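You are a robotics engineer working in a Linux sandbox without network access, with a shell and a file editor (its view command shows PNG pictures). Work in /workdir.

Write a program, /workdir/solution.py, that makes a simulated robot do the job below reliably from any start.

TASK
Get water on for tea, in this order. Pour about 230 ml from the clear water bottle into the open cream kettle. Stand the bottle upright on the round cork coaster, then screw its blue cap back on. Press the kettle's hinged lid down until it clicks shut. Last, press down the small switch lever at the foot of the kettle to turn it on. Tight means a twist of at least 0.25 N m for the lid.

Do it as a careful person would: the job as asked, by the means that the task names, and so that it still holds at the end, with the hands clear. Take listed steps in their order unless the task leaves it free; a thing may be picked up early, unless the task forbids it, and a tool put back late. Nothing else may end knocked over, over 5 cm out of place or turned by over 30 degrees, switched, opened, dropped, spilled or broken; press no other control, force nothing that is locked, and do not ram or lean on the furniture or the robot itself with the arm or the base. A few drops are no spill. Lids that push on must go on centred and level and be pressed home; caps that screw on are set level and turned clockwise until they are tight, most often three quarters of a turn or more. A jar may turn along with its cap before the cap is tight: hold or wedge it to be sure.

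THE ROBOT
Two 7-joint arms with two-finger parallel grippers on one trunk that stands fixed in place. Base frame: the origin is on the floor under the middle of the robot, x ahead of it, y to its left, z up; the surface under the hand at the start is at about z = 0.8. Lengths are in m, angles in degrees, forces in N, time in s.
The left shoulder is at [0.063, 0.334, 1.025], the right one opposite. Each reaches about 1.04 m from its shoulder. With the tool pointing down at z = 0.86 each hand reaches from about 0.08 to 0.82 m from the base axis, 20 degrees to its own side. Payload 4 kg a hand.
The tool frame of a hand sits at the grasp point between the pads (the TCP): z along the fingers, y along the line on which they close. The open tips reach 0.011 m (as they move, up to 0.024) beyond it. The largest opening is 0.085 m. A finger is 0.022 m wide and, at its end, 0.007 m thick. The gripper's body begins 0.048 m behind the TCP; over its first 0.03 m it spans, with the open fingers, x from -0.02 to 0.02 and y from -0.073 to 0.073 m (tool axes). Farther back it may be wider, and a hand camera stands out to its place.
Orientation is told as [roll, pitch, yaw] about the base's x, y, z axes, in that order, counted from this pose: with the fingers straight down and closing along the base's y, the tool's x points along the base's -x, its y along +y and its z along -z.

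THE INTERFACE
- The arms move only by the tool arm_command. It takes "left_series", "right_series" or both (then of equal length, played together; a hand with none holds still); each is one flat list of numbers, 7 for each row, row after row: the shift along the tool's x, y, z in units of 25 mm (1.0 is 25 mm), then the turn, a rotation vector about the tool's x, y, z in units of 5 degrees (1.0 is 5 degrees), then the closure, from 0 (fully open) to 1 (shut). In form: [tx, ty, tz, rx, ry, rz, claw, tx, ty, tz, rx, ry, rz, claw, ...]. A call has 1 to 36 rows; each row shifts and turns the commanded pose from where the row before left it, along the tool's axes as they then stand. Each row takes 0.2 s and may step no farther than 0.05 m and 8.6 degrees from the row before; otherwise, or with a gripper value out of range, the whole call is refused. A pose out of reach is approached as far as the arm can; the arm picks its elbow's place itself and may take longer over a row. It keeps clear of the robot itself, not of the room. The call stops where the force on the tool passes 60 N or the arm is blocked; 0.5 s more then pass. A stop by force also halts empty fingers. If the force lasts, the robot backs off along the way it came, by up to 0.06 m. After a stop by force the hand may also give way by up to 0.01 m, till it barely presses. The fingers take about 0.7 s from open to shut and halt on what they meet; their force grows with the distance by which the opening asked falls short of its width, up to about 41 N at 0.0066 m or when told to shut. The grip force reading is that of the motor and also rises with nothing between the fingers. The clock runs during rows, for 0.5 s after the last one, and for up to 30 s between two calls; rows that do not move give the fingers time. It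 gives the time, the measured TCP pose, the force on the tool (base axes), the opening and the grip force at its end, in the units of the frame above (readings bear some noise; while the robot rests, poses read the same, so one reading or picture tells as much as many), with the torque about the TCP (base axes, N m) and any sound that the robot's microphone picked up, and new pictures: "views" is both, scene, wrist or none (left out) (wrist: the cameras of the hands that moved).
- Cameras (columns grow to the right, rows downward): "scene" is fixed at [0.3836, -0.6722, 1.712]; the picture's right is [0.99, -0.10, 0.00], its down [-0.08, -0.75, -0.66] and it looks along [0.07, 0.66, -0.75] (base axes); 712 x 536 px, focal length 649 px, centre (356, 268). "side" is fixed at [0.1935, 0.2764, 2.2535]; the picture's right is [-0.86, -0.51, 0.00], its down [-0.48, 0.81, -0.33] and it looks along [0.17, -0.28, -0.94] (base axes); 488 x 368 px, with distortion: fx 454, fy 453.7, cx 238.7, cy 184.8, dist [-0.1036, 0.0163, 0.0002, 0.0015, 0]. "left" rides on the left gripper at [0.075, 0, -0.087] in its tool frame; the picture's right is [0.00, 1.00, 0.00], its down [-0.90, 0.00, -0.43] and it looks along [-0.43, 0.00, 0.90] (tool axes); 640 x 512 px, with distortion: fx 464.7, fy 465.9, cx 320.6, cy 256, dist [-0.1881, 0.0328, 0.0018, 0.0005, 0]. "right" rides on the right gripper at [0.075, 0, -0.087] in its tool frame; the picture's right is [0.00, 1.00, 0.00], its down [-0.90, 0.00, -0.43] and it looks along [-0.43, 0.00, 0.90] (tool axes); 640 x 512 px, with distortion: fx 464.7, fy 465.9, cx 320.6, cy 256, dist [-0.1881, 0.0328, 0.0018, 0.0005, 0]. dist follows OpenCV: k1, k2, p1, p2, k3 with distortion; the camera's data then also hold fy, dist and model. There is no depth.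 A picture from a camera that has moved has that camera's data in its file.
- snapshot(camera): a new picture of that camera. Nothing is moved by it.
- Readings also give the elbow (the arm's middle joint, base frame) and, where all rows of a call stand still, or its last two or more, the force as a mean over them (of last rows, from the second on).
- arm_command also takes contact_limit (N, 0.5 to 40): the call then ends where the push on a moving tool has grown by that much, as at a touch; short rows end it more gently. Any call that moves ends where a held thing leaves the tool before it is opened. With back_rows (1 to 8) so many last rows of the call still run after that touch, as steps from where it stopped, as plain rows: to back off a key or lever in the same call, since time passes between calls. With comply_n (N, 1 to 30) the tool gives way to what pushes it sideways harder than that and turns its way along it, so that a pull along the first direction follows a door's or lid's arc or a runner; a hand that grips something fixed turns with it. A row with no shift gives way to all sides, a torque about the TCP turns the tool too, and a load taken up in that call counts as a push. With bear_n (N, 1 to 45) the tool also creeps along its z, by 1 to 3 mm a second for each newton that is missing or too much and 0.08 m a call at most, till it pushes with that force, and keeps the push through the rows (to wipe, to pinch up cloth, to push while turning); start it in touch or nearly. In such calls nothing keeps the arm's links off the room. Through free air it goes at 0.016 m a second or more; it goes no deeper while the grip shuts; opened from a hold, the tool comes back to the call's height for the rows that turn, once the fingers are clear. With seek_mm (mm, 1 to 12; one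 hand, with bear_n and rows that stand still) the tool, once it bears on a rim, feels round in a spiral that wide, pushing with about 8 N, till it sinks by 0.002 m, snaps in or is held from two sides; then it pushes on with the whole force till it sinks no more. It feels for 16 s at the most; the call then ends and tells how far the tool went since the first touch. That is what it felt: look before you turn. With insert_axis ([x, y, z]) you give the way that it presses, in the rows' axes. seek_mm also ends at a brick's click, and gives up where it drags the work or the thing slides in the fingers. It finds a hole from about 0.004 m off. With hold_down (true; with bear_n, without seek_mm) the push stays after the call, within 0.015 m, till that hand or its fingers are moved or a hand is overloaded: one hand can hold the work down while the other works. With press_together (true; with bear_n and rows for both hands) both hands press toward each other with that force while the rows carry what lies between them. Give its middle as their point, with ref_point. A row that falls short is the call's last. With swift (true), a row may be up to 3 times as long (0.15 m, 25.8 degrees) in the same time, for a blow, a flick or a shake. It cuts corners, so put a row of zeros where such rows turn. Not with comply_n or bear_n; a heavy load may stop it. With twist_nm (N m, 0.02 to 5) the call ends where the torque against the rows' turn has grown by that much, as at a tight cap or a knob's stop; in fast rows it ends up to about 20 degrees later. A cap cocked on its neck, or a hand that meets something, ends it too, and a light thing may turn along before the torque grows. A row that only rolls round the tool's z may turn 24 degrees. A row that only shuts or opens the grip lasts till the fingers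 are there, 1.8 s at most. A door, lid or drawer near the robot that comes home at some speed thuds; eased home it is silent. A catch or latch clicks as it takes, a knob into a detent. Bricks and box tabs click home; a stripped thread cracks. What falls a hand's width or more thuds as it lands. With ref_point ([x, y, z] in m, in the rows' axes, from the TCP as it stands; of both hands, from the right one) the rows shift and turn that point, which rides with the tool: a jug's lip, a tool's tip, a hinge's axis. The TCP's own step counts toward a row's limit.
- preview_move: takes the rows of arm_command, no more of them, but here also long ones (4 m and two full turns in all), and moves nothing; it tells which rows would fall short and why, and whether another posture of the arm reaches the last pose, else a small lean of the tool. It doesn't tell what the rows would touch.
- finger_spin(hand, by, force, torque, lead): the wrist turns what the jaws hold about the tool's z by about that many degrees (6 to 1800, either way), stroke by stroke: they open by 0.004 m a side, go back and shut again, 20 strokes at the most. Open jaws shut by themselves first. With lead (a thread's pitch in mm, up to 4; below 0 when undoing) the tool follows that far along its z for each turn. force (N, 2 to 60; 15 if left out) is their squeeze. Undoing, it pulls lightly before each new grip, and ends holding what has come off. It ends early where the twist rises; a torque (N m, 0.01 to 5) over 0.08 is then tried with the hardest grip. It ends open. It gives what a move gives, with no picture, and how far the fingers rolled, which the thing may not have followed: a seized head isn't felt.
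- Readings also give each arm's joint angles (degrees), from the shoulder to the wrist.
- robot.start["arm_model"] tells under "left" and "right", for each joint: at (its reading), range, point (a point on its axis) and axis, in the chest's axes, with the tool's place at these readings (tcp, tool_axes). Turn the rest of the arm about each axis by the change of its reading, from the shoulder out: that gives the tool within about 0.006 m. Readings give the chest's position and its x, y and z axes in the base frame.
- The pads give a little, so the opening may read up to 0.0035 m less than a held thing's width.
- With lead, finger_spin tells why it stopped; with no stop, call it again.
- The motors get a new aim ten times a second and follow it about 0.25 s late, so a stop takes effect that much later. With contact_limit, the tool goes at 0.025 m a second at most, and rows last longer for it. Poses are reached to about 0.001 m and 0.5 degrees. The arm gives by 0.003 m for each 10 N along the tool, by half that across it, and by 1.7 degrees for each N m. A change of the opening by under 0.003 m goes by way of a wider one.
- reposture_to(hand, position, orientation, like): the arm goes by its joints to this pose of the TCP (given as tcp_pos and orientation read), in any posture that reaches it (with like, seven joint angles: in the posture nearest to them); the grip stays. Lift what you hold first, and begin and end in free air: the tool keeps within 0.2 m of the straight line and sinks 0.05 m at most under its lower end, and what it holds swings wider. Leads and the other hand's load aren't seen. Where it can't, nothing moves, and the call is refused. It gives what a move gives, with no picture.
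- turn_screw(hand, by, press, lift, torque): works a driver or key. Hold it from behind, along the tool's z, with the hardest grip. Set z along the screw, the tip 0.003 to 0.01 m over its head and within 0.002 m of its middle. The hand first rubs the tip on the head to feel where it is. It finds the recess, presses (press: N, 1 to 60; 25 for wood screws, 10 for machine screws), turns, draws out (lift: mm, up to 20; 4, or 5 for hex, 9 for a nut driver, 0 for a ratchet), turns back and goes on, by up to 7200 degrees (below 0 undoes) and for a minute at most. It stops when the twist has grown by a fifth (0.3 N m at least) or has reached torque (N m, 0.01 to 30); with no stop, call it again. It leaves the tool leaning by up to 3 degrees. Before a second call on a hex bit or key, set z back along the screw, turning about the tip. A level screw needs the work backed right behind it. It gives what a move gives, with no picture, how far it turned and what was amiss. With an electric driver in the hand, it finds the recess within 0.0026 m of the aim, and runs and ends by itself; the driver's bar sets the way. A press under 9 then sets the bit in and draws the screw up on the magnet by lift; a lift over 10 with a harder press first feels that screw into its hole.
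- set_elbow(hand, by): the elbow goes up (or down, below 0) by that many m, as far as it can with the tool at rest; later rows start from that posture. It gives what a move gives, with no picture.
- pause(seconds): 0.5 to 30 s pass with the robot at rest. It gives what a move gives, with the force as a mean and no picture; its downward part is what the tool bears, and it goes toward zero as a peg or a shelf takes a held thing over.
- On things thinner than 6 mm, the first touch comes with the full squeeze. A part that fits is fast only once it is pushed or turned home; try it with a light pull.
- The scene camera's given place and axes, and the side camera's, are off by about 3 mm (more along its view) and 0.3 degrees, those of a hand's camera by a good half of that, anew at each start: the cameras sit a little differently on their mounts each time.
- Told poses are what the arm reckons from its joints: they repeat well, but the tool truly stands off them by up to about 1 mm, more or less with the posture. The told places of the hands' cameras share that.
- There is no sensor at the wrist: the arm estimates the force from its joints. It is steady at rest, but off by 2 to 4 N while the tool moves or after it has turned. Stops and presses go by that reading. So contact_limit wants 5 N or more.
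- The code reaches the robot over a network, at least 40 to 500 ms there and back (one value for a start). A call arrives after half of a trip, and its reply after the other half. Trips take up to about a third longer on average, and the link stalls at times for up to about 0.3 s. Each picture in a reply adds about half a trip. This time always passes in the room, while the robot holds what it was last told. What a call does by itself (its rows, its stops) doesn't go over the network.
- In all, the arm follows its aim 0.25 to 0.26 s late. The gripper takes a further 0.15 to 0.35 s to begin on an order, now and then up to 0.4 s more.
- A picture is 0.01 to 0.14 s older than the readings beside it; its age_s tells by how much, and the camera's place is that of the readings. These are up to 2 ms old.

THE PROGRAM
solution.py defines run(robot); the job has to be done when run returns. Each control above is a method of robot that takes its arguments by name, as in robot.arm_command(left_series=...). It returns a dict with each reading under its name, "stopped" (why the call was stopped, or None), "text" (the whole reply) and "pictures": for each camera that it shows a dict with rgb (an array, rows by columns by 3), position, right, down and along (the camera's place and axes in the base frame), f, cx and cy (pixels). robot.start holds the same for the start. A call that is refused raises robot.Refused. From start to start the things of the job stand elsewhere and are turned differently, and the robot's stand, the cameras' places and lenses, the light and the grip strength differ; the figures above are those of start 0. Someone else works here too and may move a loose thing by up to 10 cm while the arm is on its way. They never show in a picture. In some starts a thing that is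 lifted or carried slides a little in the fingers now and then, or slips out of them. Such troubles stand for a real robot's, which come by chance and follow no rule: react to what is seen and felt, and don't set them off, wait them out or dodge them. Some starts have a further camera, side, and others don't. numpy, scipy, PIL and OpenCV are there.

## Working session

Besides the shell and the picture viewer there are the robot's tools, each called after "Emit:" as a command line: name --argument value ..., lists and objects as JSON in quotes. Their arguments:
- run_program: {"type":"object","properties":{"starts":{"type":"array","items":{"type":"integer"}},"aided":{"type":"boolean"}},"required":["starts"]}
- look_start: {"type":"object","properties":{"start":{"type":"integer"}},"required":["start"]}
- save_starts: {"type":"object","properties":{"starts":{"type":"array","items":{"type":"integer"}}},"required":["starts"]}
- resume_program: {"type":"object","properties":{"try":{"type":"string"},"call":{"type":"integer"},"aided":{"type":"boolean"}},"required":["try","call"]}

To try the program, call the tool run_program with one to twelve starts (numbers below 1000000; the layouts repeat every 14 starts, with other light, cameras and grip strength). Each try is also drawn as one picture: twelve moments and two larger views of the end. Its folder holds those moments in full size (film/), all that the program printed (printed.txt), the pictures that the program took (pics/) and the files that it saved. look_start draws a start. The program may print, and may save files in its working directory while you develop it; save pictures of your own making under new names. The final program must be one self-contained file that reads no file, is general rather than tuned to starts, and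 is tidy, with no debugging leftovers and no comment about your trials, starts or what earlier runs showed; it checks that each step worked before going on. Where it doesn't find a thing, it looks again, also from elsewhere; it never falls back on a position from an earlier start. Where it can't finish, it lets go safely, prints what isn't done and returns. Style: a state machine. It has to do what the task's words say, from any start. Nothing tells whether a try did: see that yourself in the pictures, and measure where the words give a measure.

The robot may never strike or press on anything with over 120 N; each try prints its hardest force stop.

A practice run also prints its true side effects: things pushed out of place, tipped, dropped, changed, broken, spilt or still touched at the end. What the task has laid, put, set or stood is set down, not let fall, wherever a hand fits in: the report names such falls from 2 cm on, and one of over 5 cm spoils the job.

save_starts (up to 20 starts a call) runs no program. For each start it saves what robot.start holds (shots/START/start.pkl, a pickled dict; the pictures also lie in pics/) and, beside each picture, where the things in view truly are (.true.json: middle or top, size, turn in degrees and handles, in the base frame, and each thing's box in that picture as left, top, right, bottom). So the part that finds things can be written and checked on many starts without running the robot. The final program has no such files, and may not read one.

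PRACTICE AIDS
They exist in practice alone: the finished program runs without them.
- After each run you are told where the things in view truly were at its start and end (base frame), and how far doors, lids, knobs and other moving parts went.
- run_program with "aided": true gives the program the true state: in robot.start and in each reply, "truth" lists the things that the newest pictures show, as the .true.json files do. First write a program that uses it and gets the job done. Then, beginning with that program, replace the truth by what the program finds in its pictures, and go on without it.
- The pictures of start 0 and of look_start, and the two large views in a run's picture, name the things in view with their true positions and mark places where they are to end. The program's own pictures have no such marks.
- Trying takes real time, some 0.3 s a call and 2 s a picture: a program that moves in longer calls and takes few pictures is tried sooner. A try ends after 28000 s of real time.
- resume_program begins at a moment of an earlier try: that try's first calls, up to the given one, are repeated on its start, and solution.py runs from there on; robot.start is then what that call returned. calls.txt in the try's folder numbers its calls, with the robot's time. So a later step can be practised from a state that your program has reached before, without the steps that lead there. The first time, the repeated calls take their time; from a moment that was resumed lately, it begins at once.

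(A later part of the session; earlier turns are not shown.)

```bash
cd /workdir; cat dev/src/f_job.py | head -520
```

```text
# ---------------------------------------------------------------- the job

SHUT, OPEN, CAP_OPEN = 1.0, 0.0, 0.42
FINGERTIP, FINGERTIP_EDGE = np.array([0.0, 0.0, 0.024]), np.array([-0.011, 0.0, 0.024])
BOTTLE_DIP, PRESS_DIP, CARRY_Z = 30, 62, 1.13
GRIP_FRAME = aim(0, BOTTLE_DIP).T   # in the tool frame: z along the held bottle, x away from the hand
BOTTLE_IN_HAND = np.vstack([hand_spheres(0.06),
                            [(*GRIP_FRAME @ (z * UP), 0.033) for z in np.arange(-0.11, 0.03, 0.02)]])
CAREFULLY = {"step": 0.02, "swing": 4.0}
ATTEMPTS = 4


class State(Enum):
    START = "start"
    SURVEY = "survey"
    TAKE_BOTTLE = "take_bottle"
    POUR = "pour"
    STAND_BOTTLE = "stand_bottle"
    TAKE_CAP = "take_cap"
    SET_CAP = "set_cap"
    SCREW_CAP = "screw_cap"
    SHUT_LID = "shut_lid"
    SWITCH_ON = "switch_on"
    RECOVER = "recover"
    GIVE_UP = "give_up"


STEPS = {State.POUR: "pour the water",
         State.STAND_BOTTLE: "stand the bottle on the coaster",
         State.SCREW_CAP: "screw the cap on",
         State.SHUT_LID: "shut the lid",
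         State.SWITCH_ON: "switch the kettle on"}


class Job:
    """The states of the job. Each does one step, checks it and returns the next state."""

    def __init__(self, robot):
        self.robot = robot
        self.left, self.right = Hand(robot, "left"), Hand(robot, "right")
        self.done, self.setbacks = set(), Counter()
        self.clutter = self.bottle = self.cap = self.coaster = None
        self.kettle = self.kettle_heading = self.lid_is_open = None
        self.full_ml = self.grip_width = self.ring_in_grip = self.lean = self.slant = None
        self.cap_in_hand = self.cap_heading = None
        self.cap_is_in_thread = False

    def run(self, state=State.START):
        while state:
            try:
                state = getattr(self, state.value)()
            except (Setback, self.robot.Refused) as setback:
                print(f"{state.value}: {setback}")
                self.setbacks[state] += 1
                state = State.RECOVER if self.setbacks[state] < ATTEMPTS else State.GIVE_UP

    def next_state(self, *finished):
        self.done.update(finished)
        step = next((step for step in STEPS if step not in self.done), None)
        if step in (State.POUR, State.STAND_BOTTLE) and not self.holds_bottle():
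            return State.TAKE_BOTTLE
        return State.TAKE_CAP if step is State.SCREW_CAP else step

    # ---- shared means

    def ranked(self, ways, spheres, preferred):
        """The keys of the passable ways: by their room, and with room enough, by nearness to the preferred key."""
        room = {key: self.clutter.clearance(way, spheres) for key, way in ways.items()}
        return sorted((key for key in ways if room[key] > -0.02),
                      key=lambda key: 3e-4 * abs(key - preferred) - min(room[key], 0.015))

    def set_out(self, hand, ways, opening, preferred, sequel=lambda key: []):
        """Takes an empty hand to the start of the best of these ways, and tells which that is."""
        keys = self.ranked(ways, hand_spheres(opening), preferred)[:5]
        for least in (0.3, -0.5):
            for key in keys:
                if hand.set_out(ways[key] + sequel(key), least):
                    return key
        raise Setback(f"the {hand.side} hand has no way there")

    def carrying_way(self, ways, preferred):
        """The key of the best of these ways for the held bottle."""
        hand = self.right
        keys = self.ranked(ways, BOTTLE_IN_HAND, preferred)[:4]
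        require(keys, "there is no room for the bottle")
        return max(keys, key=lambda key: min(hand.arm.ease(hand.joints, [hand.pose, *ways[key]]), 0.3))

    def holds_bottle(self):
        return self.right.closure == SHUT and self.right.opening > 0.015

    def holds_cap(self):
        return self.left.closure == SHUT and self.left.opening > 0.008

    # ---- survey

    def start(self):
        self.left.go_home(withdraw=False)
        self.right.go_home(withdraw=False)
        return State.SURVEY

    def sweep(self, hand, first_y):
        """A row of views of the table; after each survey that failed, from other places."""
        other = self.setbacks[State.SURVEY]
        views = []
        for i in range(5):
            place = [0.35 + 0.05 * (i % 2), first_y - (0.1 * i + 0.025 * other) * hand.outward, 1.34 - 0.015 * other]
            hand.move(camera_pose(place, -5 * (i + 1) * hand.outward, 64.5 - 7 * (i % 2)))
            views.append(hand.look())
        hand.move(hand.home)
        return views

    def survey(self):
        sweeps = [self.sweep(self.right, -0.36), self.sweep(self.left, 0.44)]
        views = sweeps[0] + sweeps[1]
        self.clutter = Clutter(map_clutter(sweeps))
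        self.kettle, self.kettle_heading, self.lid_is_open = find_kettle(views, TABLE_MIDDLE, TABLE_REACH)
        require(self.lid_is_open or State.POUR in self.done, "the kettle is not open")
        if State.SCREW_CAP not in self.done:
            self.coaster = find_coaster(views, TABLE_MIDDLE, TABLE_REACH)
            self.bottle = find_bottle(views, TABLE_MIDDLE + COASTER_HEIGHT / 2 * UP, TABLE_REACH)
            self.bottle[2] = TABLE_Z + COASTER_HEIGHT * (apart(self.bottle, self.coaster) < COASTER_RADIUS)
            if apart(self.bottle, self.coaster) > ON_COASTER + 0.003:
                self.done.discard(State.STAND_BOTTLE)
            self.cap = find_cap(views, TABLE_MIDDLE, TABLE_REACH)
            self.clutter.remove(self.bottle, BOTTLE_RADIUS + 0.016, BOTTLE_HEIGHT + 0.02)
            self.clutter.remove(self.cap, CAP_RADIUS + 0.012, 0.05)
        return self.next_state()

    # ---- the bottle

    def close_on_bottle(self, eye, dip, offset, headings, preferred, sequel=lambda heading: []):
        """The right hand comes up to the bottle and grips it, guided by the camera of the hand given as its eye.

        Returns that camera's views, each with the place at which it showed the bottle.
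        """
        hand = self.right
        aside = np.zeros(3) if eye is hand else np.array([0, -0.22, 0])

        def near(heading, back):
            axes = aim(heading, BOTTLE_DIP)
            return self.bottle + GRIP_HEIGHT * UP - back * axes[:, 2], axes

        def gripping(heading):
            return near(heading, 0)[0] + turn(UP, heading) @ offset, aim(heading, dip)

        def way(heading):
            start, axes = near(heading, 0.15)
            return [(on_lane(start) + aside, axes), (start + 0.1 * UP, axes), (start, axes), gripping(heading)]

        hand.grip(OPEN)
        heading = self.set_out(hand, {heading: way(heading) for heading in headings}, 0.085, preferred, sequel)
        hand.move(*way(heading)[1:3])
        sightings = []
        for back in (0.07, 0.02, None):
            view = eye.look()
            seen = find_bottle([view], self.bottle, (0.03, 0.03, 0))
            require(apart(seen, self.bottle) < 0.015, "the bottle is no longer where it was")
            self.bottle = seen
            sightings.append((view, seen))
            hand.move(near(heading, back) if back else gripping(heading), step=0.015, swing=4, within=0.002)
        self.grip_width = hand.grip(SHUT)
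        self.ring_in_grip, self.lean = (RING_HEIGHT - GRIP_HEIGHT) * UP, 0.0
        require(0.052 < self.grip_width < 0.068, "the fingers did not close on the bottle")
        return sightings

    def look_at_held_bottle(self):
        """Finds the bottle's ring in the grip's frame, and gives the view."""
        hand = self.right
        require(hand.opening > self.grip_width - 0.008, "the bottle has slipped")
        view = hand.look()
        self.ring_in_grip = find(ring_shape, [view.in_frame(hand.place, hand.axes @ GRIP_FRAME)],
                                 (RING_HEIGHT - GRIP_HEIGHT) * UP, (0.024, 0.003, 0.03), 0.003, 0.3, "the held bottle")
        return view

    def holding(self, foot, heading):
        """The pose of the right hand that has the held bottle upright with its foot there."""
        axes = aim(heading, BOTTLE_DIP - self.lean)
        return foot + RING_HEIGHT * UP - axes @ GRIP_FRAME @ (self.ring_in_grip * [1, 0, 1]), axes

    def take_bottle(self):
        hand = self.right
        self.ring_in_grip, self.lean = (RING_HEIGHT - GRIP_HEIGHT) * UP, 0.0

        def lifting(heading):
            return [self.holding(self.bottle + height * UP - back * level(heading), heading)
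                    for height, back in ((0.015, 0.003), (0.15, 0.015), (CARRY_Z - TABLE_Z - GRIP_HEIGHT, 0.12))]

        def sequel(heading):
            way = lifting(heading) + ([] if State.POUR in self.done else self.pouring(-25, 0, 45, 90, 45, 0))
            return way + self.way_to(self.coaster, 50, way[-1][0])

        sightings = self.close_on_bottle(hand, BOTTLE_DIP, np.zeros(3), range(-20, 65, 5), 15, sequel)
        if self.full_ml is None:
            heights = [find(water_shape, [view], foot + 0.1 * UP, (0, 0, 0.06), 0.001, 0.3, "the water")[2] - foot[2]
                       for view, foot in sightings[:2]]
            require(np.ptp(heights) < 0.005, "the water's level is unclear")
            self.full_ml = volume_below(np.mean(heights))
        way = lifting(heading_of(hand.axes[:, 2]))
        hand.move(way[0], step=0.005)
        hand.wait(1)
        self.look_at_held_bottle()
        hand.move(*way[1:], **CAREFULLY)
        self.look_at_held_bottle()
        return self.next_state()

    def pouring(self, slant, *tilts):
        """Poses that tilt the bottle toward the kettle, at a slant to its spout, the mouth over it once water runs."""
        heading, poses = self.kettle_heading - 180 + slant, []
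        place, axes = self.holding(-BOTTLE_HEIGHT * UP, heading + 75)
        for tilt in tilts:
            back = np.interp(tilt, [0, 45, 65], [0.17, 0.06, 0.018])
            height = KETTLE_HEIGHT + np.interp(tilt, [0, 45, 70, 88], [0.2, 0.16, 0.115, 0.095])
            tipped = turn(level(heading + 90), tilt)
            poses.append((self.kettle - back * level(heading) + height * UP + tipped @ place, tipped @ axes))
        return poses

    def tip_back(self):
        """Rights a tilted bottle along the way by which it was tilted."""
        hand = self.right
        tilt = math.degrees(math.asin(min(abs(hand.axes[2, 1]), 1)))
        if tilt > 3:
            hand.move(*self.pouring(self.slant, *(less for less in (70, 65, 45, 20, 0) if less < tilt)), **CAREFULLY)

    def pour(self):
        """Tilts the bottle to where just the rest stays in it, so that pouring once more adds nothing."""
        hand, rest = self.right, self.full_ml - POUR_ML
        ways = {slant: self.pouring(slant, 0, 20, 45, 65, 80, 92) for slant in range(-35, 0, 10)}
        self.slant = self.carrying_way(ways, -25)
        hand.move(ways[self.slant][0], **CAREFULLY)
        find(kettle_rim, [self.look_at_held_bottle()], self.kettle, (0.012, 0.012, 0), 0.003, 0.35,
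             "the kettle's rim", turn(UP, self.kettle_heading))
        tilt = tilt_that_keeps(rest)
        hand.move(*self.pouring(self.slant, 20, 45, 55, 65), step=0.02, swing=3.5)
        hand.move(*self.pouring(self.slant, *np.linspace(65, tilt, 6)[1:]), step=0.02, swing=0.6, within=0.002)
        hand.wait(16)
        self.tip_back()
        hand.wait(1)
        view = self.look_at_held_bottle().in_frame(hand.place, hand.axes @ GRIP_FRAME)
        expected = self.ring_in_grip - (RING_HEIGHT - height_of(rest)) * UP
        surface = find(water_shape, [view], expected, (0.04, 0.004, 0.02), 0.001, 0.48, "the lowered water")
        self.lean = math.degrees(math.atan2(*(self.ring_in_grip - surface)[[0, 2]]))
        return self.next_state(State.POUR)

    def way_to(self, foot, heading, start):
        """The way of the held bottle from a place at carrying height to stand with its foot there."""
        place, axes = self.holding(foot + COASTER_HEIGHT * UP, heading)
        corner = np.array([min(place[0], LANE_X + 0.06), start[1], CARRY_Z])
        return [(corner, aim(heading / 2, BOTTLE_DIP)), (np.array([*place[:2], CARRY_Z]), axes), (place, axes)]

    def set_bottle_down(self):
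        """Feels for the support from a height that allows for the bottle having slid down in the fingers."""
        hand = self.right
        slid = np.interp(self.grip_width - hand.opening, [0, 0.015, 0.03], [0, 0.035, 0.06])
        place, axes = self.holding(self.bottle, heading_of(hand.axes[:, 2]))
        if hand.place[2] > place[2] + slid + 0.03:
            hand.move((place + (slid + 0.025) * UP, axes), step=0.012, swing=3, within=0.002)
        for _ in range(4):
            before = hand.place[2]
            require(hand.touch((place[2] - 0.025 - before) * UP, 6), "the bottle did not touch down")
            if hand.place[2] > before - 0.002:
                break
        self.let_go_of_bottle()

    def let_go_of_bottle(self):
        self.right.grip(OPEN)
        self.right.shift(-0.08 * aim(heading_of(self.right.axes[:, 2]), BOTTLE_DIP)[:, 2])

    def coaster_stays(self):
        before, self.coaster = self.coaster, find_coaster([self.left.look()], self.coaster, (0.13, 0.13, 0))
        if apart(before, self.coaster) < 0.01:
            self.coaster = before
        return self.coaster is before

    def bring_over_coaster(self):
        """Carries the bottle to just above the coaster, or tells that the coaster has been moved meanwhile."""
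        hand = self.right
        ways = {heading: self.way_to(self.coaster, heading, hand.place) for heading in range(20, 80, 10)}
        heading = self.carrying_way(ways, 50)
        hand.move(*ways[heading][:2], **CAREFULLY)
        if not self.coaster_stays():
            return False
        if hand.opening < self.grip_width - 0.008:
            return True
        hand.move(self.holding(self.coaster + 0.07 * UP, heading), step=0.012)
        if self.coaster_stays():
            return True
        hand.move(ways[heading][1], **CAREFULLY)
        return False

    def stand_bottle(self):
        hand, eye = self.right, self.left
        require(eye.set_out([looking_at(self.coaster + 0.05 * UP, -50, 50, 0.48)]), "the coaster cannot be watched")
        self.coaster_stays()
        require(any(self.bring_over_coaster() for _ in range(ATTEMPTS)), "the coaster does not stay put")
        self.bottle = self.coaster + COASTER_HEIGHT * UP
        self.set_bottle_down()
        self.bottle = find_bottle([eye.look()], self.bottle, (0.03, 0.03, 0))
        require(self.coaster_stays() and apart(self.bottle, self.coaster) < ON_COASTER, "the bottle is off the coaster")
        hand.go_home()
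        eye.go_home()
        return self.next_state(State.STAND_BOTTLE)

    # ---- the cap

    def take_cap(self):
        hand = self.left
        rim = level(np.arange(0, 360, 10))
        self.clutter.add(np.vstack([self.bottle + BOTTLE_RADIUS * rim + 0.15 * UP,
                                    self.bottle + RING_RADIUS * rim + BOTTLE_HEIGHT * UP]))

        def at(heading, height):
            return self.cap + height * UP, aim(heading, 90)

        def way(heading):
            front = np.array([LANE_X, self.cap[1], UNDER_SHELF_Z + 0.03])
            return [(front, aim(heading / 2, 90)), at(heading, UNDER_SHELF_Z - TABLE_Z), at(heading, CAP_GRIP_HEIGHT)]

        hand.grip(CAP_OPEN)
        heading = self.set_out(hand, {heading: way(heading) for heading in range(-180, 130, 10)}, 0.05, 0)
        self.clutter.remove(self.bottle, BOTTLE_RADIUS + 0.002, BOTTLE_HEIGHT + 0.02)
        hand.move(way(heading)[1])
        for height in (0.13, 0.06, CAP_GRIP_HEIGHT, None):
            seen = find_cap([hand.look()], self.cap, (0.03, 0.03, 0))
            require(apart(seen, self.cap) < 0.015, "the cap is no longer where it was")
            self.cap = seen
            if height or not hand.is_at(at(heading, CAP_GRIP_HEIGHT), 0.002):
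                hand.move(at(heading, height or CAP_GRIP_HEIGHT), step=0.015, within=0.0015)
        require(0.027 < hand.grip(SHUT) < 0.036, "the fingers did not close on the cap")
        self.cap_in_hand, self.cap_heading = hand.in_tool(self.cap), heading
        hand.move(at(heading, CAP_GRIP_HEIGHT + 0.012), step=0.005)
        hand.wait(1)
        self.look_at_held_cap()
        hand.move(at(heading, UNDER_SHELF_Z - TABLE_Z), step=0.025)
        self.look_at_held_cap()
        return State.SET_CAP

    def look_at_held_cap(self):
        hand = self.left
        require(self.holds_cap(), "the cap has left the fingers")
        view = hand.look()
        cap = find(cap_shape, [view], hand.in_room(self.cap_in_hand), (0.012, 0.012, 0), 0.002, 0.55, "the held cap")
        self.cap_in_hand = hand.in_tool(cap)
        return view

    def set_cap(self):
        """The right hand holds the bottle, drawn back by what its grip pushed it; the left sets the cap on the neck."""
        hand, holder, heading = self.left, self.right, 90
        axes, hover = aim(heading, 90), np.array([*self.bottle[:2], UNDER_SHELF_Z])
        hand.move(((hand.place + hover) / 2, aim((heading + self.cap_heading) / 2, 90)),
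                  (hover - 0.02 * level(heading), axes), step=0.025)
        self.close_on_bottle(hand, 18, np.array([-0.005, 0, -0.007]), range(30, 75, 5), 50)
        pushed = find_bottle([hand.look()], self.bottle, (0.015, 0.015, 0)) - self.bottle
        holder.move((holder.place - pushed * GRIP_HEIGHT / RING_HEIGHT, holder.axes), within=0.001)
        self.bottle = find_bottle([self.look_at_held_cap()], self.bottle, (0.015, 0.015, 0))
        lip = self.bottle + BOTTLE_HEIGHT * UP
        hand.move((lip + 0.012 * UP - axes @ self.cap_in_hand, axes), step=0.01, within=0.001)
        require(hand.touch(-0.028 * UP, 5), "the cap did not touch the neck")
        if hand.in_room(self.cap_in_hand)[2] > lip[2] - 0.0035:
            hand.hold_still(4, bear_n=8, seek_mm=5)
        require(self.holds_cap(), "the cap has left the fingers")
        return State.SCREW_CAP

    def screw_cap(self):
        hand, turned, is_tight = self.left, 0, False
        self.cap_is_in_thread = True
        while not is_tight and turned < 1000:
            reply = hand.order("finger_spin", hand="left", by=360, force=20, torque=CAP_TORQUE, lead=CAP_LEAD)
            is_tight = "torque" in (reply["stopped"] or "")
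            require(is_tight or not reply["stopped"], f"the turning was stopped: {reply['stopped']}")
            turned += abs(reply["fingers rolled"]) if is_tight else 360
        require(is_tight, "the cap does not get tight")
        require(turned > 170, "the cap is cocked")
        self.cap_is_in_thread = False
        self.done.add(State.SCREW_CAP)
        hand.grip(CAP_OPEN)
        hand.shift((UNDER_SHELF_Z - hand.place[2]) * UP)
        self.let_go_of_bottle()
        if not is_capped(self.right.look(), self.bottle):
            self.done.remove(State.SCREW_CAP)
            raise Setback("the cap is not on the bottle")
        hand.go_home()
        self.right.go_home()
        return self.next_state()

    # ---- the kettle

    def of_kettle(self, point):
        return self.kettle + turn(UP, self.kettle_heading) @ point

    def look_at_kettle(self):
        hand, views = self.right, []
        hand.grip(OPEN)
        for heading in (25, -5):
            hand.move(looking_at(self.kettle + 0.1 * UP, heading, 62, 0.45))
            views.append(hand.look())
        self.kettle, self.kettle_heading, self.lid_is_open = find_kettle(views, self.kettle, (0.12, 0.12, 0))

    def shut_lid(self):
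        """The shut fingers push the lid over from behind, then press on its knob."""
        hand = self.right
        self.look_at_kettle()

        def behind_lid(slant, angle, gap):
            axes = aim(self.kettle_heading + slant, PRESS_DIP)
            return self.of_kettle(LID_HINGE + turn([0, -1, 0], angle) @ [0.107, 0, gap]) - axes @ FINGERTIP, axes

        def way(slant):
            start, axes = behind_lid(slant, LID_OPEN, 0.045)
            return [(on_lane(start), axes), (np.array([*start[:2], LANE_Z - 0.02]), axes), (start, axes)]

        def push(slant):
            return [behind_lid(slant, angle, 0.012 if angle > 30 else 0.02) for angle in (LID_OPEN, 70, 55, 40, 25, 12)]

        hand.grip(SHUT)
        clicks = hand.clicks
        slant = self.set_out(hand, {slant: way(slant) for slant in (-20, -40, -60)}, 0, -40, push)
        hand.move(*way(slant)[1:])
        hand.move(*push(slant), step=0.008, swing=3)
        for force in (10, 20):
            hand.move((self.of_kettle(LID_KNOB + 0.012 * UP) - hand.axes @ FINGERTIP_EDGE, hand.axes), step=0.01)
            require(hand.touch(-0.025 * UP, force), "the lid's knob was not felt")
            if hand.clicks > clicks:
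                break
        hand.shift(0.04 * UP)
        require(hand.clicks > clicks or not self.lid_is_open, "the lid did not click")
        hand.go_home()
        self.look_at_kettle()
        require(not self.lid_is_open, "the lid is still open")
        return self.next_state(State.SHUT_LID)

    def switch_on(self):
        hand = self.right
        paddle = self.of_kettle(SWITCH_RADIUS * level(SWITCH_HEADING) + SWITCH_HEIGHT * UP)
        axes = aim(self.kettle_heading + SWITCH_HEADING - 155, PRESS_DIP)

        def above(height):
            return paddle + height * UP - axes @ FINGERTIP_EDGE, axes

        watch = (above(0.27)[0] - 0.03 * level(heading_of(axes[:, 2])), axes)
        hand.grip(SHUT)
        require(hand.set_out([(np.array([*watch[0][:2], 1.15]), axes), watch, above(0)]), "the switch is out of reach")
        hand.move(watch)
        if not is_lit(hand.look(), paddle):
            hand.move(above(0.05), above(0.008), step=0.02, within=0.002)
            hand.touch(-0.02 * UP, 8)
            hand.move(above(0.05), watch)
            require(is_lit(hand.look(), paddle), "the switch's lamp is not lit")
        self.done.add(State.SWITCH_ON)
        hand.go_home()
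        return self.next_state()

    # ---- setbacks

    def unscrew_cap(self):
        hand = self.left
        self.cap_is_in_thread = False
        hand.order("finger_spin", hand="left", by=-540, force=20, torque=2 * CAP_TORQUE, lead=-CAP_LEAD)
        hand.grip(SHUT)
        if hand.touch(0.015 * UP, 10):
            hand.grip(CAP_OPEN)

    def put_bottle_back(self):
        hand = self.right
        self.tip_back()
        if apart(hand.place, self.bottle) > 0.03:
            hand.shift(max(CARRY_Z - hand.place[2], 0) * UP)
            ways = {heading: self.way_to(self.bottle, heading, hand.place) for heading in range(-20, 80, 10)}
            hand.move(*ways[self.carrying_way(ways, 15)][:2], **CAREFULLY)
        self.set_bottle_down()

    def put_cap_back(self):
        hand, axes = self.left, aim(self.cap_heading, 90)
        above = np.array([*self.cap[:2], UNDER_SHELF_Z])
        way = [(on_lane(above), axes), (np.array([*on_lane(above)[:2], UNDER_SHELF_Z + 0.02]), axes), (above, axes),
               (self.cap + (CAP_GRIP_HEIGHT + 0.015) * UP, axes)]
        require(hand.set_out(way), "the left hand has no way back")
        hand.move(*way[1:])
        hand.touch(-0.02 * UP, 6)
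        hand.grip(CAP_OPEN)

    def clear_hands(self):
        """Sets down whatever is held and takes both hands home, empty."""
        if self.cap_is_in_thread:
            self.unscrew_cap()
        self.left.go_home()
        if self.holds_bottle():
            self.put_bottle_back()
        self.right.go_home()
        if self.holds_cap():
            self.put_cap_back()
            self.left.go_home()
        for hand in (self.left, self.right):
            hand.grip(OPEN)

    def recover(self):
        self.clear_hands()
        return State.SURVEY

    def give_up(self):
        try:
            self.clear_hands()
        except (Setback, self.robot.Refused) as setback:
            print(f"The hands could not be cleared: {setback}")
        print("Not done:", "; ".join(words for step, words in STEPS.items() if step not in self.done) or "nothing")
        return None


def run(robot):
    Job(robot).run()
```

```bash
cd /workdir; cat dev/src/a_geometry.py dev/src/b_view.py dev/src/e_hand.py
```

```text
"""Get water on for tea: pour, stand the bottle on its coaster, cap it, shut the kettle, switch it on.

run() steps through the states of Job. The things are found in the pictures of the two hand cameras
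by their known shapes and colours; whatever else stands on the table is mapped by stereo and avoided.
Lengths are in m, angles in degrees, volumes in ml.
"""
import contextlib
import copy
import math
from collections import Counter
from enum import Enum
from functools import cached_property

import cv2
import numpy as np
from scipy.spatial import cKDTree
from scipy.spatial.transform import Rotation

# ---------------------------------------------------------------- the things

POUR_ML = 230
CAP_TORQUE, CAP_LEAD = 0.5, 2.7   # N m, and mm a turn

TABLE_Z = 0.8
TABLE_MIDDLE, TABLE_REACH = np.array([0.61, 0.075, TABLE_Z]), (0.35, 0.6, 0)
LANE_X, LANE_Z = 0.42, 1.22   # the hands cross the room here, above the things and in front of the wall shelf
UNDER_SHELF_Z = 1.08          # the highest that a hand pointing down may be beyond the lane
ELBOW_MIN_Y = -0.56           # keeps the right elbow off the side wall
MAST = (-0.09, 0.0)           # the robot's own, between its arms
HOME_POSTURE = (0, -27, 0, 113, 0, 44, 0)

BOTTLE_RADIUS, BOTTLE_HEIGHT, GRIP_HEIGHT = 0.032, 0.213, 0.135
BOTTLE_INSIDE = ([0.0015, 0.008, 0.133, 0.14, 0.192, 0.213], [0.025, 0.0305, 0.0305, 0.0295, 0.0115, 0.011])
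RING_RADIUS, RING_HEIGHT = 0.0156, 0.201
CAP_RADIUS, CAP_HEIGHT, CAP_GRIP_HEIGHT, CAP_SEAT_HEIGHT = 0.0153, 0.012, 0.026, 0.204
COASTER_RADIUS, COASTER_HEIGHT, ON_COASTER = 0.05, 0.006, 0.014

# The kettle's frame: on the table under its axis, x toward the spout, z up.
KETTLE_HEIGHT = 0.21
LID_HINGE, LID_OPEN = np.array([-0.064, 0.0, 0.215]), 82
LID_KNOB = np.array([0.011, 0.0, 0.243])
SWITCH_HEADING, SWITCH_RADIUS, SWITCH_HEIGHT = 120, 0.116, 0.042


class Setback(Exception):
    """A step did not come out as it should."""


def require(condition, complaint):
    if not condition:
        raise Setback(complaint)


# ---------------------------------------------------------------- geometry

UP = np.array([0.0, 0.0, 1.0])
FINGERS_DOWN = np.diag([-1.0, 1.0, -1.0])
CAMERA_MOUNT = np.array([0.075, 0.0, -0.087])
CAMERA_PITCH = 25.5


def turn(axis, degrees):
    return Rotation.from_rotvec(np.radians(degrees) * np.asarray(axis, float)).as_matrix()


def turn_between(axes, other):
    """The rotation vector, in degrees and in the first frame, that leads to the second."""
    return Rotation.from_matrix(axes.T @ other).as_rotvec(degrees=True)


def level(heading):
    """The level unit vector (or vectors) of a heading; 0 is ahead, 90 is to the left."""
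    angle = np.radians(heading)
    return np.stack([np.cos(angle), np.sin(angle), np.zeros_like(angle)], axis=-1)


def heading_of(vector):
    return math.degrees(math.atan2(vector[1], vector[0]))


def aim(heading, dip):
    """Tool axes with the fingers pointing along a heading, dipped below level, and the camera on top."""
    sin, cos = math.sin(math.radians(dip)), math.cos(math.radians(dip))
    along, top = cos * level(heading) - sin * UP, sin * level(heading) + cos * UP
    return np.column_stack([top, np.cross(along, top), along])


def camera_pose(place, heading, dip):
    """The tool pose that puts the hand's camera at a place, looking along a heading and dip."""
    axes = aim(heading, dip - CAMERA_PITCH)
    return np.asarray(place, float) - axes @ CAMERA_MOUNT, axes


def looking_at(target, heading, dip, distance):
    return camera_pose(target - distance * aim(heading, dip)[:, 2], heading, dip)


def along(poses, step, swing):
    """The straight ways from pose to pose, as poses at most a step and a swing apart."""
    way = [poses[0]]
    for start, end in zip(poses, poses[1:]):
        shift, rotation = end[0] - start[0], turn_between(start[1], end[1])
        count = max(1, math.ceil(max(np.linalg.norm(shift) / step, np.linalg.norm(rotation) / swing)))
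        way += [(start[0] + share * shift, start[1] @ turn(rotation, share))
                for share in np.arange(1, count + 1) / count]
    return way


def on_lane(place):
    return np.array([min(place[0], LANE_X), place[1], LANE_Z])


def apart(place, other):
    """The level distance between two places."""
    return math.hypot(place[0] - other[0], place[1] - other[1])


def hand_spheres(opening):
    """Spheres (x, y, z, radius) in the tool frame that cover a hand with that finger opening."""
    reach = np.interp(opening, [0.03, 0.06, 0.085], [0.024, 0.02, 0.011])
    knuckle = np.interp(opening, [0.03, 0.085], [0.052, 0.06])
    pad = opening / 2 + 0.005
    spheres = [(0, 0, z, 0.04) for z in (-0.09, -0.12, -0.15)]
    spheres += [(0, 0, z, 0.048) for z in np.arange(-0.18, -0.36, -0.03)]
    spheres += [(-0.037, 0, -0.1, 0.022), (0.08, 0, -0.1, 0.021)]
    for side in (-1, 1):
        spheres += [(x, side * pad, reach - z, 0.007) for x in (-0.005, 0.005) for z in (0.006, 0.018, 0.03)]
        spheres += [(0, side * (pad + 0.008), reach - 0.042, 0.016), (0, side * knuckle, -0.055, 0.017),
                    (0, side * knuckle, -0.075, 0.017), (0.055, side * 0.026, -0.148, 0.022)]
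    return np.array(spheres)


# ---------------------------------------------------------------- water

SLICE = 0.0002
SLICE_HEIGHTS = np.arange(BOTTLE_INSIDE[0][0], BOTTLE_HEIGHT, SLICE)
SLICE_RADII = np.interp(SLICE_HEIGHTS, *BOTTLE_INSIDE)
SLICE_VOLUMES = np.cumsum(1e6 * SLICE * math.pi * SLICE_RADII ** 2)
LIP_HEAD = 0.0018   # how far the water stands over the lip when its flow has died down


def volume_below(height):
    """The water in the upright bottle when it stands that high."""
    return float(np.interp(height, SLICE_HEIGHTS, SLICE_VOLUMES))


def height_of(volume):
    return float(np.interp(volume, SLICE_VOLUMES, SLICE_HEIGHTS))


def tilt_that_keeps(volume):
    """The tilt at which the bottle has all but stopped running with that much left in it."""
    tilts = np.arange(100.0, 55.0, -0.25)
    angles = np.radians(tilts)[:, None]
    depth = (LIP_HEAD + (BOTTLE_HEIGHT - SLICE_HEIGHTS) * np.cos(angles)) / np.sin(angles)
    chord = np.clip((SLICE_RADII[-1] - depth) / SLICE_RADII, -1, 1)
    kept = 1e6 * SLICE * (SLICE_RADII ** 2 * (np.arccos(chord) - chord * np.sqrt(1 - chord ** 2))).sum(axis=1)
    return float(np.interp(volume, kept, tilts))


# ---------------------------------------------------------------- pictures

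class View:
    """A picture of a hand's camera, with the means to look up points of the room in it."""

    def __init__(self, picture, opening):
        self.rgb = np.asarray(picture["rgb"], np.float32)
        self.origin = np.array(picture["position"], float)
        self.axes = Rotation.from_matrix(np.column_stack([picture[k] for k in ("right", "down", "along")])).as_matrix()
        self.focal = np.array([picture["f"], picture.get("fy", picture["f"])], float)
        self.centre = np.array([picture["cx"], picture["cy"]], float)
        self.dist = np.array(picture.get("dist", [0] * 5), float)
        self.free = self._not_fingers(opening)

    def _not_fingers(self, opening):
        tool_to_camera = np.array([[0, 1, 0], [-1, 0, 0], [0, 0, 1]]) @ turn([0, 1, 0], CAMERA_PITCH)
        free = np.ones(self.rgb.shape[:2], np.float32)
        for *centre, radius in hand_spheres(opening):
            local = tool_to_camera @ (centre - CAMERA_MOUNT)
            if centre[2] > -0.06:
                column, row = self._pixels(local, clip=False)
                cv2.circle(free, (int(column), int(row)), int(1.2 * self.focal[0] * radius / local[2]), 0, -1)
        return free

    def _pixels(self, local, clip=True):
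        x, y = (local[..., i] / np.maximum(local[..., 2], 1e-6) for i in (0, 1))
        k1, k2, p1, p2, k3 = self.dist
        r2 = np.minimum(x * x + y * y, 1.5)
        gain = 1 + r2 * (k1 + r2 * (k2 + r2 * k3))
        bent = np.stack([x * gain + 2 * p1 * x * y + p2 * (r2 + 2 * x * x),
                         y * gain + 2 * p2 * x * y + p1 * (r2 + 2 * y * y)], axis=-1)
        return np.clip(bent * self.focal + self.centre, -1e4, 1e4)

    def in_frame(self, origin, axes):
        """The same picture for points told in another frame."""
        view = copy.copy(self)
        view.origin, view.axes = axes.T @ (self.origin - origin), axes.T @ self.axes
        return view

    def project(self, points):
        return self._pixels((np.asarray(points) - self.origin) @ self.axes)

    def sample(self, channel, points):
        """A channel's values where the points are seen; NaN outside the picture or behind the fingers."""
        pixels = self.project(points).astype(np.float32)
        grid = pixels.reshape(len(pixels), -1, 2)
        values = cv2.remap(channel, grid, None, cv2.INTER_LINEAR)
        seen = cv2.remap(self.free, grid, None, cv2.INTER_LINEAR) > 0.99
        return np.where(seen, values, np.nan).reshape(pixels.shape[:-1])

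    @cached_property
    def logs(self):
        return np.log(cv2.GaussianBlur(self.rgb, (0, 0), 0.7) + 8)

    @cached_property
    def light(self):
        return self.logs.mean(axis=2)

    @cached_property
    def blue(self):
        return self.logs[..., 2] - (self.logs[..., 0] + self.logs[..., 1]) / 2

    @cached_property
    def cork(self):
        return cv2.GaussianBlur(self.light / 2 - self.blue, (0, 0), 1.0)

    @cached_property
    def soft(self):
        return cv2.GaussianBlur(self.light, (0, 0), 0.8)

    @cached_property
    def cool(self):
        return cv2.GaussianBlur(self.logs[..., 2] - self.logs[..., 0], (0, 0), 0.8)


# ---------------------------------------------------------------- the arms

class Arm:
    """An arm's joints, to foresee its postures: it follows the rows with the least joint motion."""

    def __init__(self, start, side):
        model, chest = start["arm_model"][side], np.array(start["chest position"])
        self.at, self.range = np.array(model["at"]), np.array(model["range"])
        self.points, self.directions = np.array(model["point"]) + chest, np.array(model["axis"])
        self.tcp, self.tool = np.array(model["tcp"]) + chest, np.array(model["tool_axes"]).T

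    def step(self, joints, pose):
        """Steps the joints toward a pose. Also gives the elbow's place and the miss before that step."""
        axes, shift, points, directions = np.eye(3), np.zeros(3), [], []
        turns = Rotation.from_rotvec(self.directions * (joints - self.at)[:, None], degrees=True).as_matrix()
        for point, direction, rotation in zip(self.points, self.directions, turns):
            points.append(axes @ point + shift)
            directions.append(axes @ direction)
            shift, axes = shift + axes @ (point - rotation @ point), axes @ rotation
        tcp = axes @ self.tcp + shift
        miss = np.r_[pose[0] - tcp, 0.3 * Rotation.from_matrix(pose[1] @ (axes @ self.tool).T).as_rotvec()]
        effect = np.hstack([np.cross(directions, tcp - np.array(points)), 0.3 * np.array(directions)])
        change = np.degrees(effect @ np.linalg.solve(effect.T @ effect + 1e-5 * np.eye(6), miss))
        return joints + change / max(1, np.abs(change).max() / 15), points[3], np.linalg.norm(miss)

    def ease(self, joints, poses):
        """1 where the arm follows the poses off its joints' ends, its elbow high and clear; below 0 where it hardly can."""
        ease = 1.0
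        for pose in along(poses, 0.02, 4):
            joints, elbow, miss = self.step(self.step(joints, pose)[0], pose)
            spare = min((joints - self.range[:, 0]).min(), (self.range[:, 1] - joints).min())
            ease = min(ease, spare / 10, 2 - miss / 0.015, (elbow[2] - 1.05) / 0.2,
                       (elbow[1] - ELBOW_MIN_Y) / 0.08, (apart(elbow, MAST) - 0.15) / 0.05)
            if ease < -1:
                break
        return ease

    def postures(self, pose):
        """Postures for a pose, with the elbow leaning either way and the wrist bent either way."""
        heading = heading_of(pose[0] - 0.31 * pose[1][:, 2] - self.points[1])
        for lean in (0, -30, 30, -60, 60):
            joints = np.array([heading + lean, 25, lean, 100, 0, 45, 0])
            for _ in range(25):
                joints = self.step(joints, pose)[0]
            for posture in (joints, joints * [1, 1, 1, 1, 1, -1, 1] + [0, 0, 0, 0, 180, 0, 180]):
                yield (posture + 180) % 360 - 180


class Hand:
    """One arm, moved through poses: pairs of the TCP's place and the tool's axes in the base frame."""

    def __init__(self, robot, side):
        self.robot, self.side, self.arm = robot, side, Arm(robot.start, side)
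        self.outward = 1 if side == "left" else -1
        self.home = (np.array([LANE_X, 0.09 + 0.45 * self.outward, LANE_Z]), aim(15 + 15 * self.outward, 40))
        self.closure, self.clicks = 0.0, 0
        self.note(robot.start)

    def note(self, reply):
        self.place = np.array(reply[f"{self.side}_tcp_pos"], float)
        orientation = Rotation.from_euler("xyz", reply[f"{self.side}_orientation"], degrees=True)
        self.axes = orientation.as_matrix() @ FINGERS_DOWN
        self.joints = np.array(reply[f"{self.side}_joint angles"], float)
        self.opening = reply[f"{self.side}_gripper_width"]
        self.clicks += any("heard" in line and "click" in line for line in reply.get("text", "").splitlines())
        return reply

    def order(self, control, **arguments):
        """Calls a control and notes the readings. After a refusal they are read anew, as the arm may have moved."""
        try:
            return self.note(getattr(self.robot, control)(**arguments))
        except self.robot.Refused:
            self.note(self.robot.pause(seconds=0.5))
            raise

    @property
    def pose(self):
        return self.place, self.axes

    def in_tool(self, point):
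        return self.axes.T @ (point - self.place)

    def in_room(self, point):
        return self.place + self.axes @ point

    def is_at(self, pose, tolerance):
        return (np.linalg.norm(pose[0] - self.place) < tolerance
                and np.linalg.norm(turn_between(self.axes, pose[1])) < 400 * tolerance)

    def _series(self, poses, step, swing):
        way, rows = along([self.pose, *poses], step, swing), []
        for last, pose in zip(way, way[1:]):
            rows += [*(last[1].T @ (pose[0] - last[0]) / 0.025), *(turn_between(last[1], pose[1]) / 5), self.closure]
        return [float(value) for value in rows]

    def _play(self, series, **limits):
        """Plays rows and tells why they were stopped, if they were."""
        for first in range(0, len(series), 36 * 7):
            part = {f"{self.side}_series": series[first:first + 36 * 7]}
            stopped = self.order("arm_command", **part, **limits)["stopped"]
            if stopped:
                return stopped
        return None

    def move(self, *poses, step=0.035, swing=7.0, within=0.006):
        """Goes through the poses in free air and makes sure of the last one."""
        for _ in range(3):
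            stopped = self._play(self._series(poses, step, swing))
            require(not stopped, f"the {self.side} hand was stopped: {stopped}")
            if self.is_at(poses[-1], within):
                return
            require(self.is_at(poses[-1], 0.02), f"the {self.side} hand fell short of its aim")
            poses = poses[-1:]
        require(self.is_at(poses[-1], 0.008), f"the {self.side} hand fell short of its aim")

    def shift(self, by, step=0.015):
        self.move((self.place + by, self.axes), step=step)

    def touch(self, shift, force):
        """Shifts slowly till the push has grown by that force, and tells whether it did."""
        return bool(self._play(self._series([(self.place + shift, self.axes)], 0.002, 1), contact_limit=force))

    def hold_still(self, rows, **limits):
        return self._play(([0.0] * 6 + [self.closure]) * rows, **limits)

    def grip(self, closure):
        self.closure = closure
        self.hold_still(1)
        return self.opening

    def wait(self, seconds):
        self.order("pause", seconds=seconds)

    def look(self):
        return View(self.robot.snapshot(camera=self.side)["pictures"][self.side], self.opening)

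    def take_posture(self, pose, joints):
        orientation = Rotation.from_matrix(pose[1] @ FINGERS_DOWN).as_euler("xyz", degrees=True)
        self.order("reposture_to", hand=self.side, position=pose[0].tolist(), orientation=orientation.tolist(),
                   like=[float(angle) for angle in joints])
        require(self.is_at(pose, 0.02), f"the {self.side} arm did not take its posture")

    def set_out(self, way, least=-0.5):
        """Goes along the lane to a way's first pose, in a posture that follows that way with that ease, if any does."""
        present = self.arm.ease(self.joints, [self.pose, *way])
        if present < 0.7:
            postures = [(self.arm.ease(joints, way), joints) for joints in self.arm.postures(way[0])]
            for ease, joints in sorted(postures, key=lambda entry: -entry[0]):
                if ease > max(present + 0.1, least):
                    with contextlib.suppress(self.robot.Refused):
                        self.take_posture(way[0], joints)
                        return True
        if present > least:
            self.move(way[0])
        return present > least

    def withdraw(self):
        """Backs and rises out of whatever is near and comes forward to the lane."""
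        place, axes = self.pose
        points_down = axes[2, 2] < -0.8
        back = place if points_down or place[2] > 1.02 else place - 0.12 * axes[:, 2]
        above = np.array([*back[:2], max(back[2], UNDER_SHELF_Z if points_down else 1.16)])
        front = np.array([*on_lane(above)[:2], above[2]])
        self.move(*((stop, axes) for stop in (back, above, front, on_lane(above))))

    def go_home(self, withdraw=True):
        """Leaves the long way to the arm's own planner, from farther along the lane if it finds none."""
        if withdraw and not self.is_at(self.home, 0.02):
            self.withdraw()
        for _ in range(4):
            with contextlib.suppress(self.robot.Refused):
                return self.take_posture(self.home, HOME_POSTURE)
            self.shift(np.clip(self.home[0] - self.place, -0.1, 0.1), step=0.03)
            self.order("set_elbow", hand=self.side, by=0.2)
        raise Setback(f"the {self.side} arm has no way home")
```

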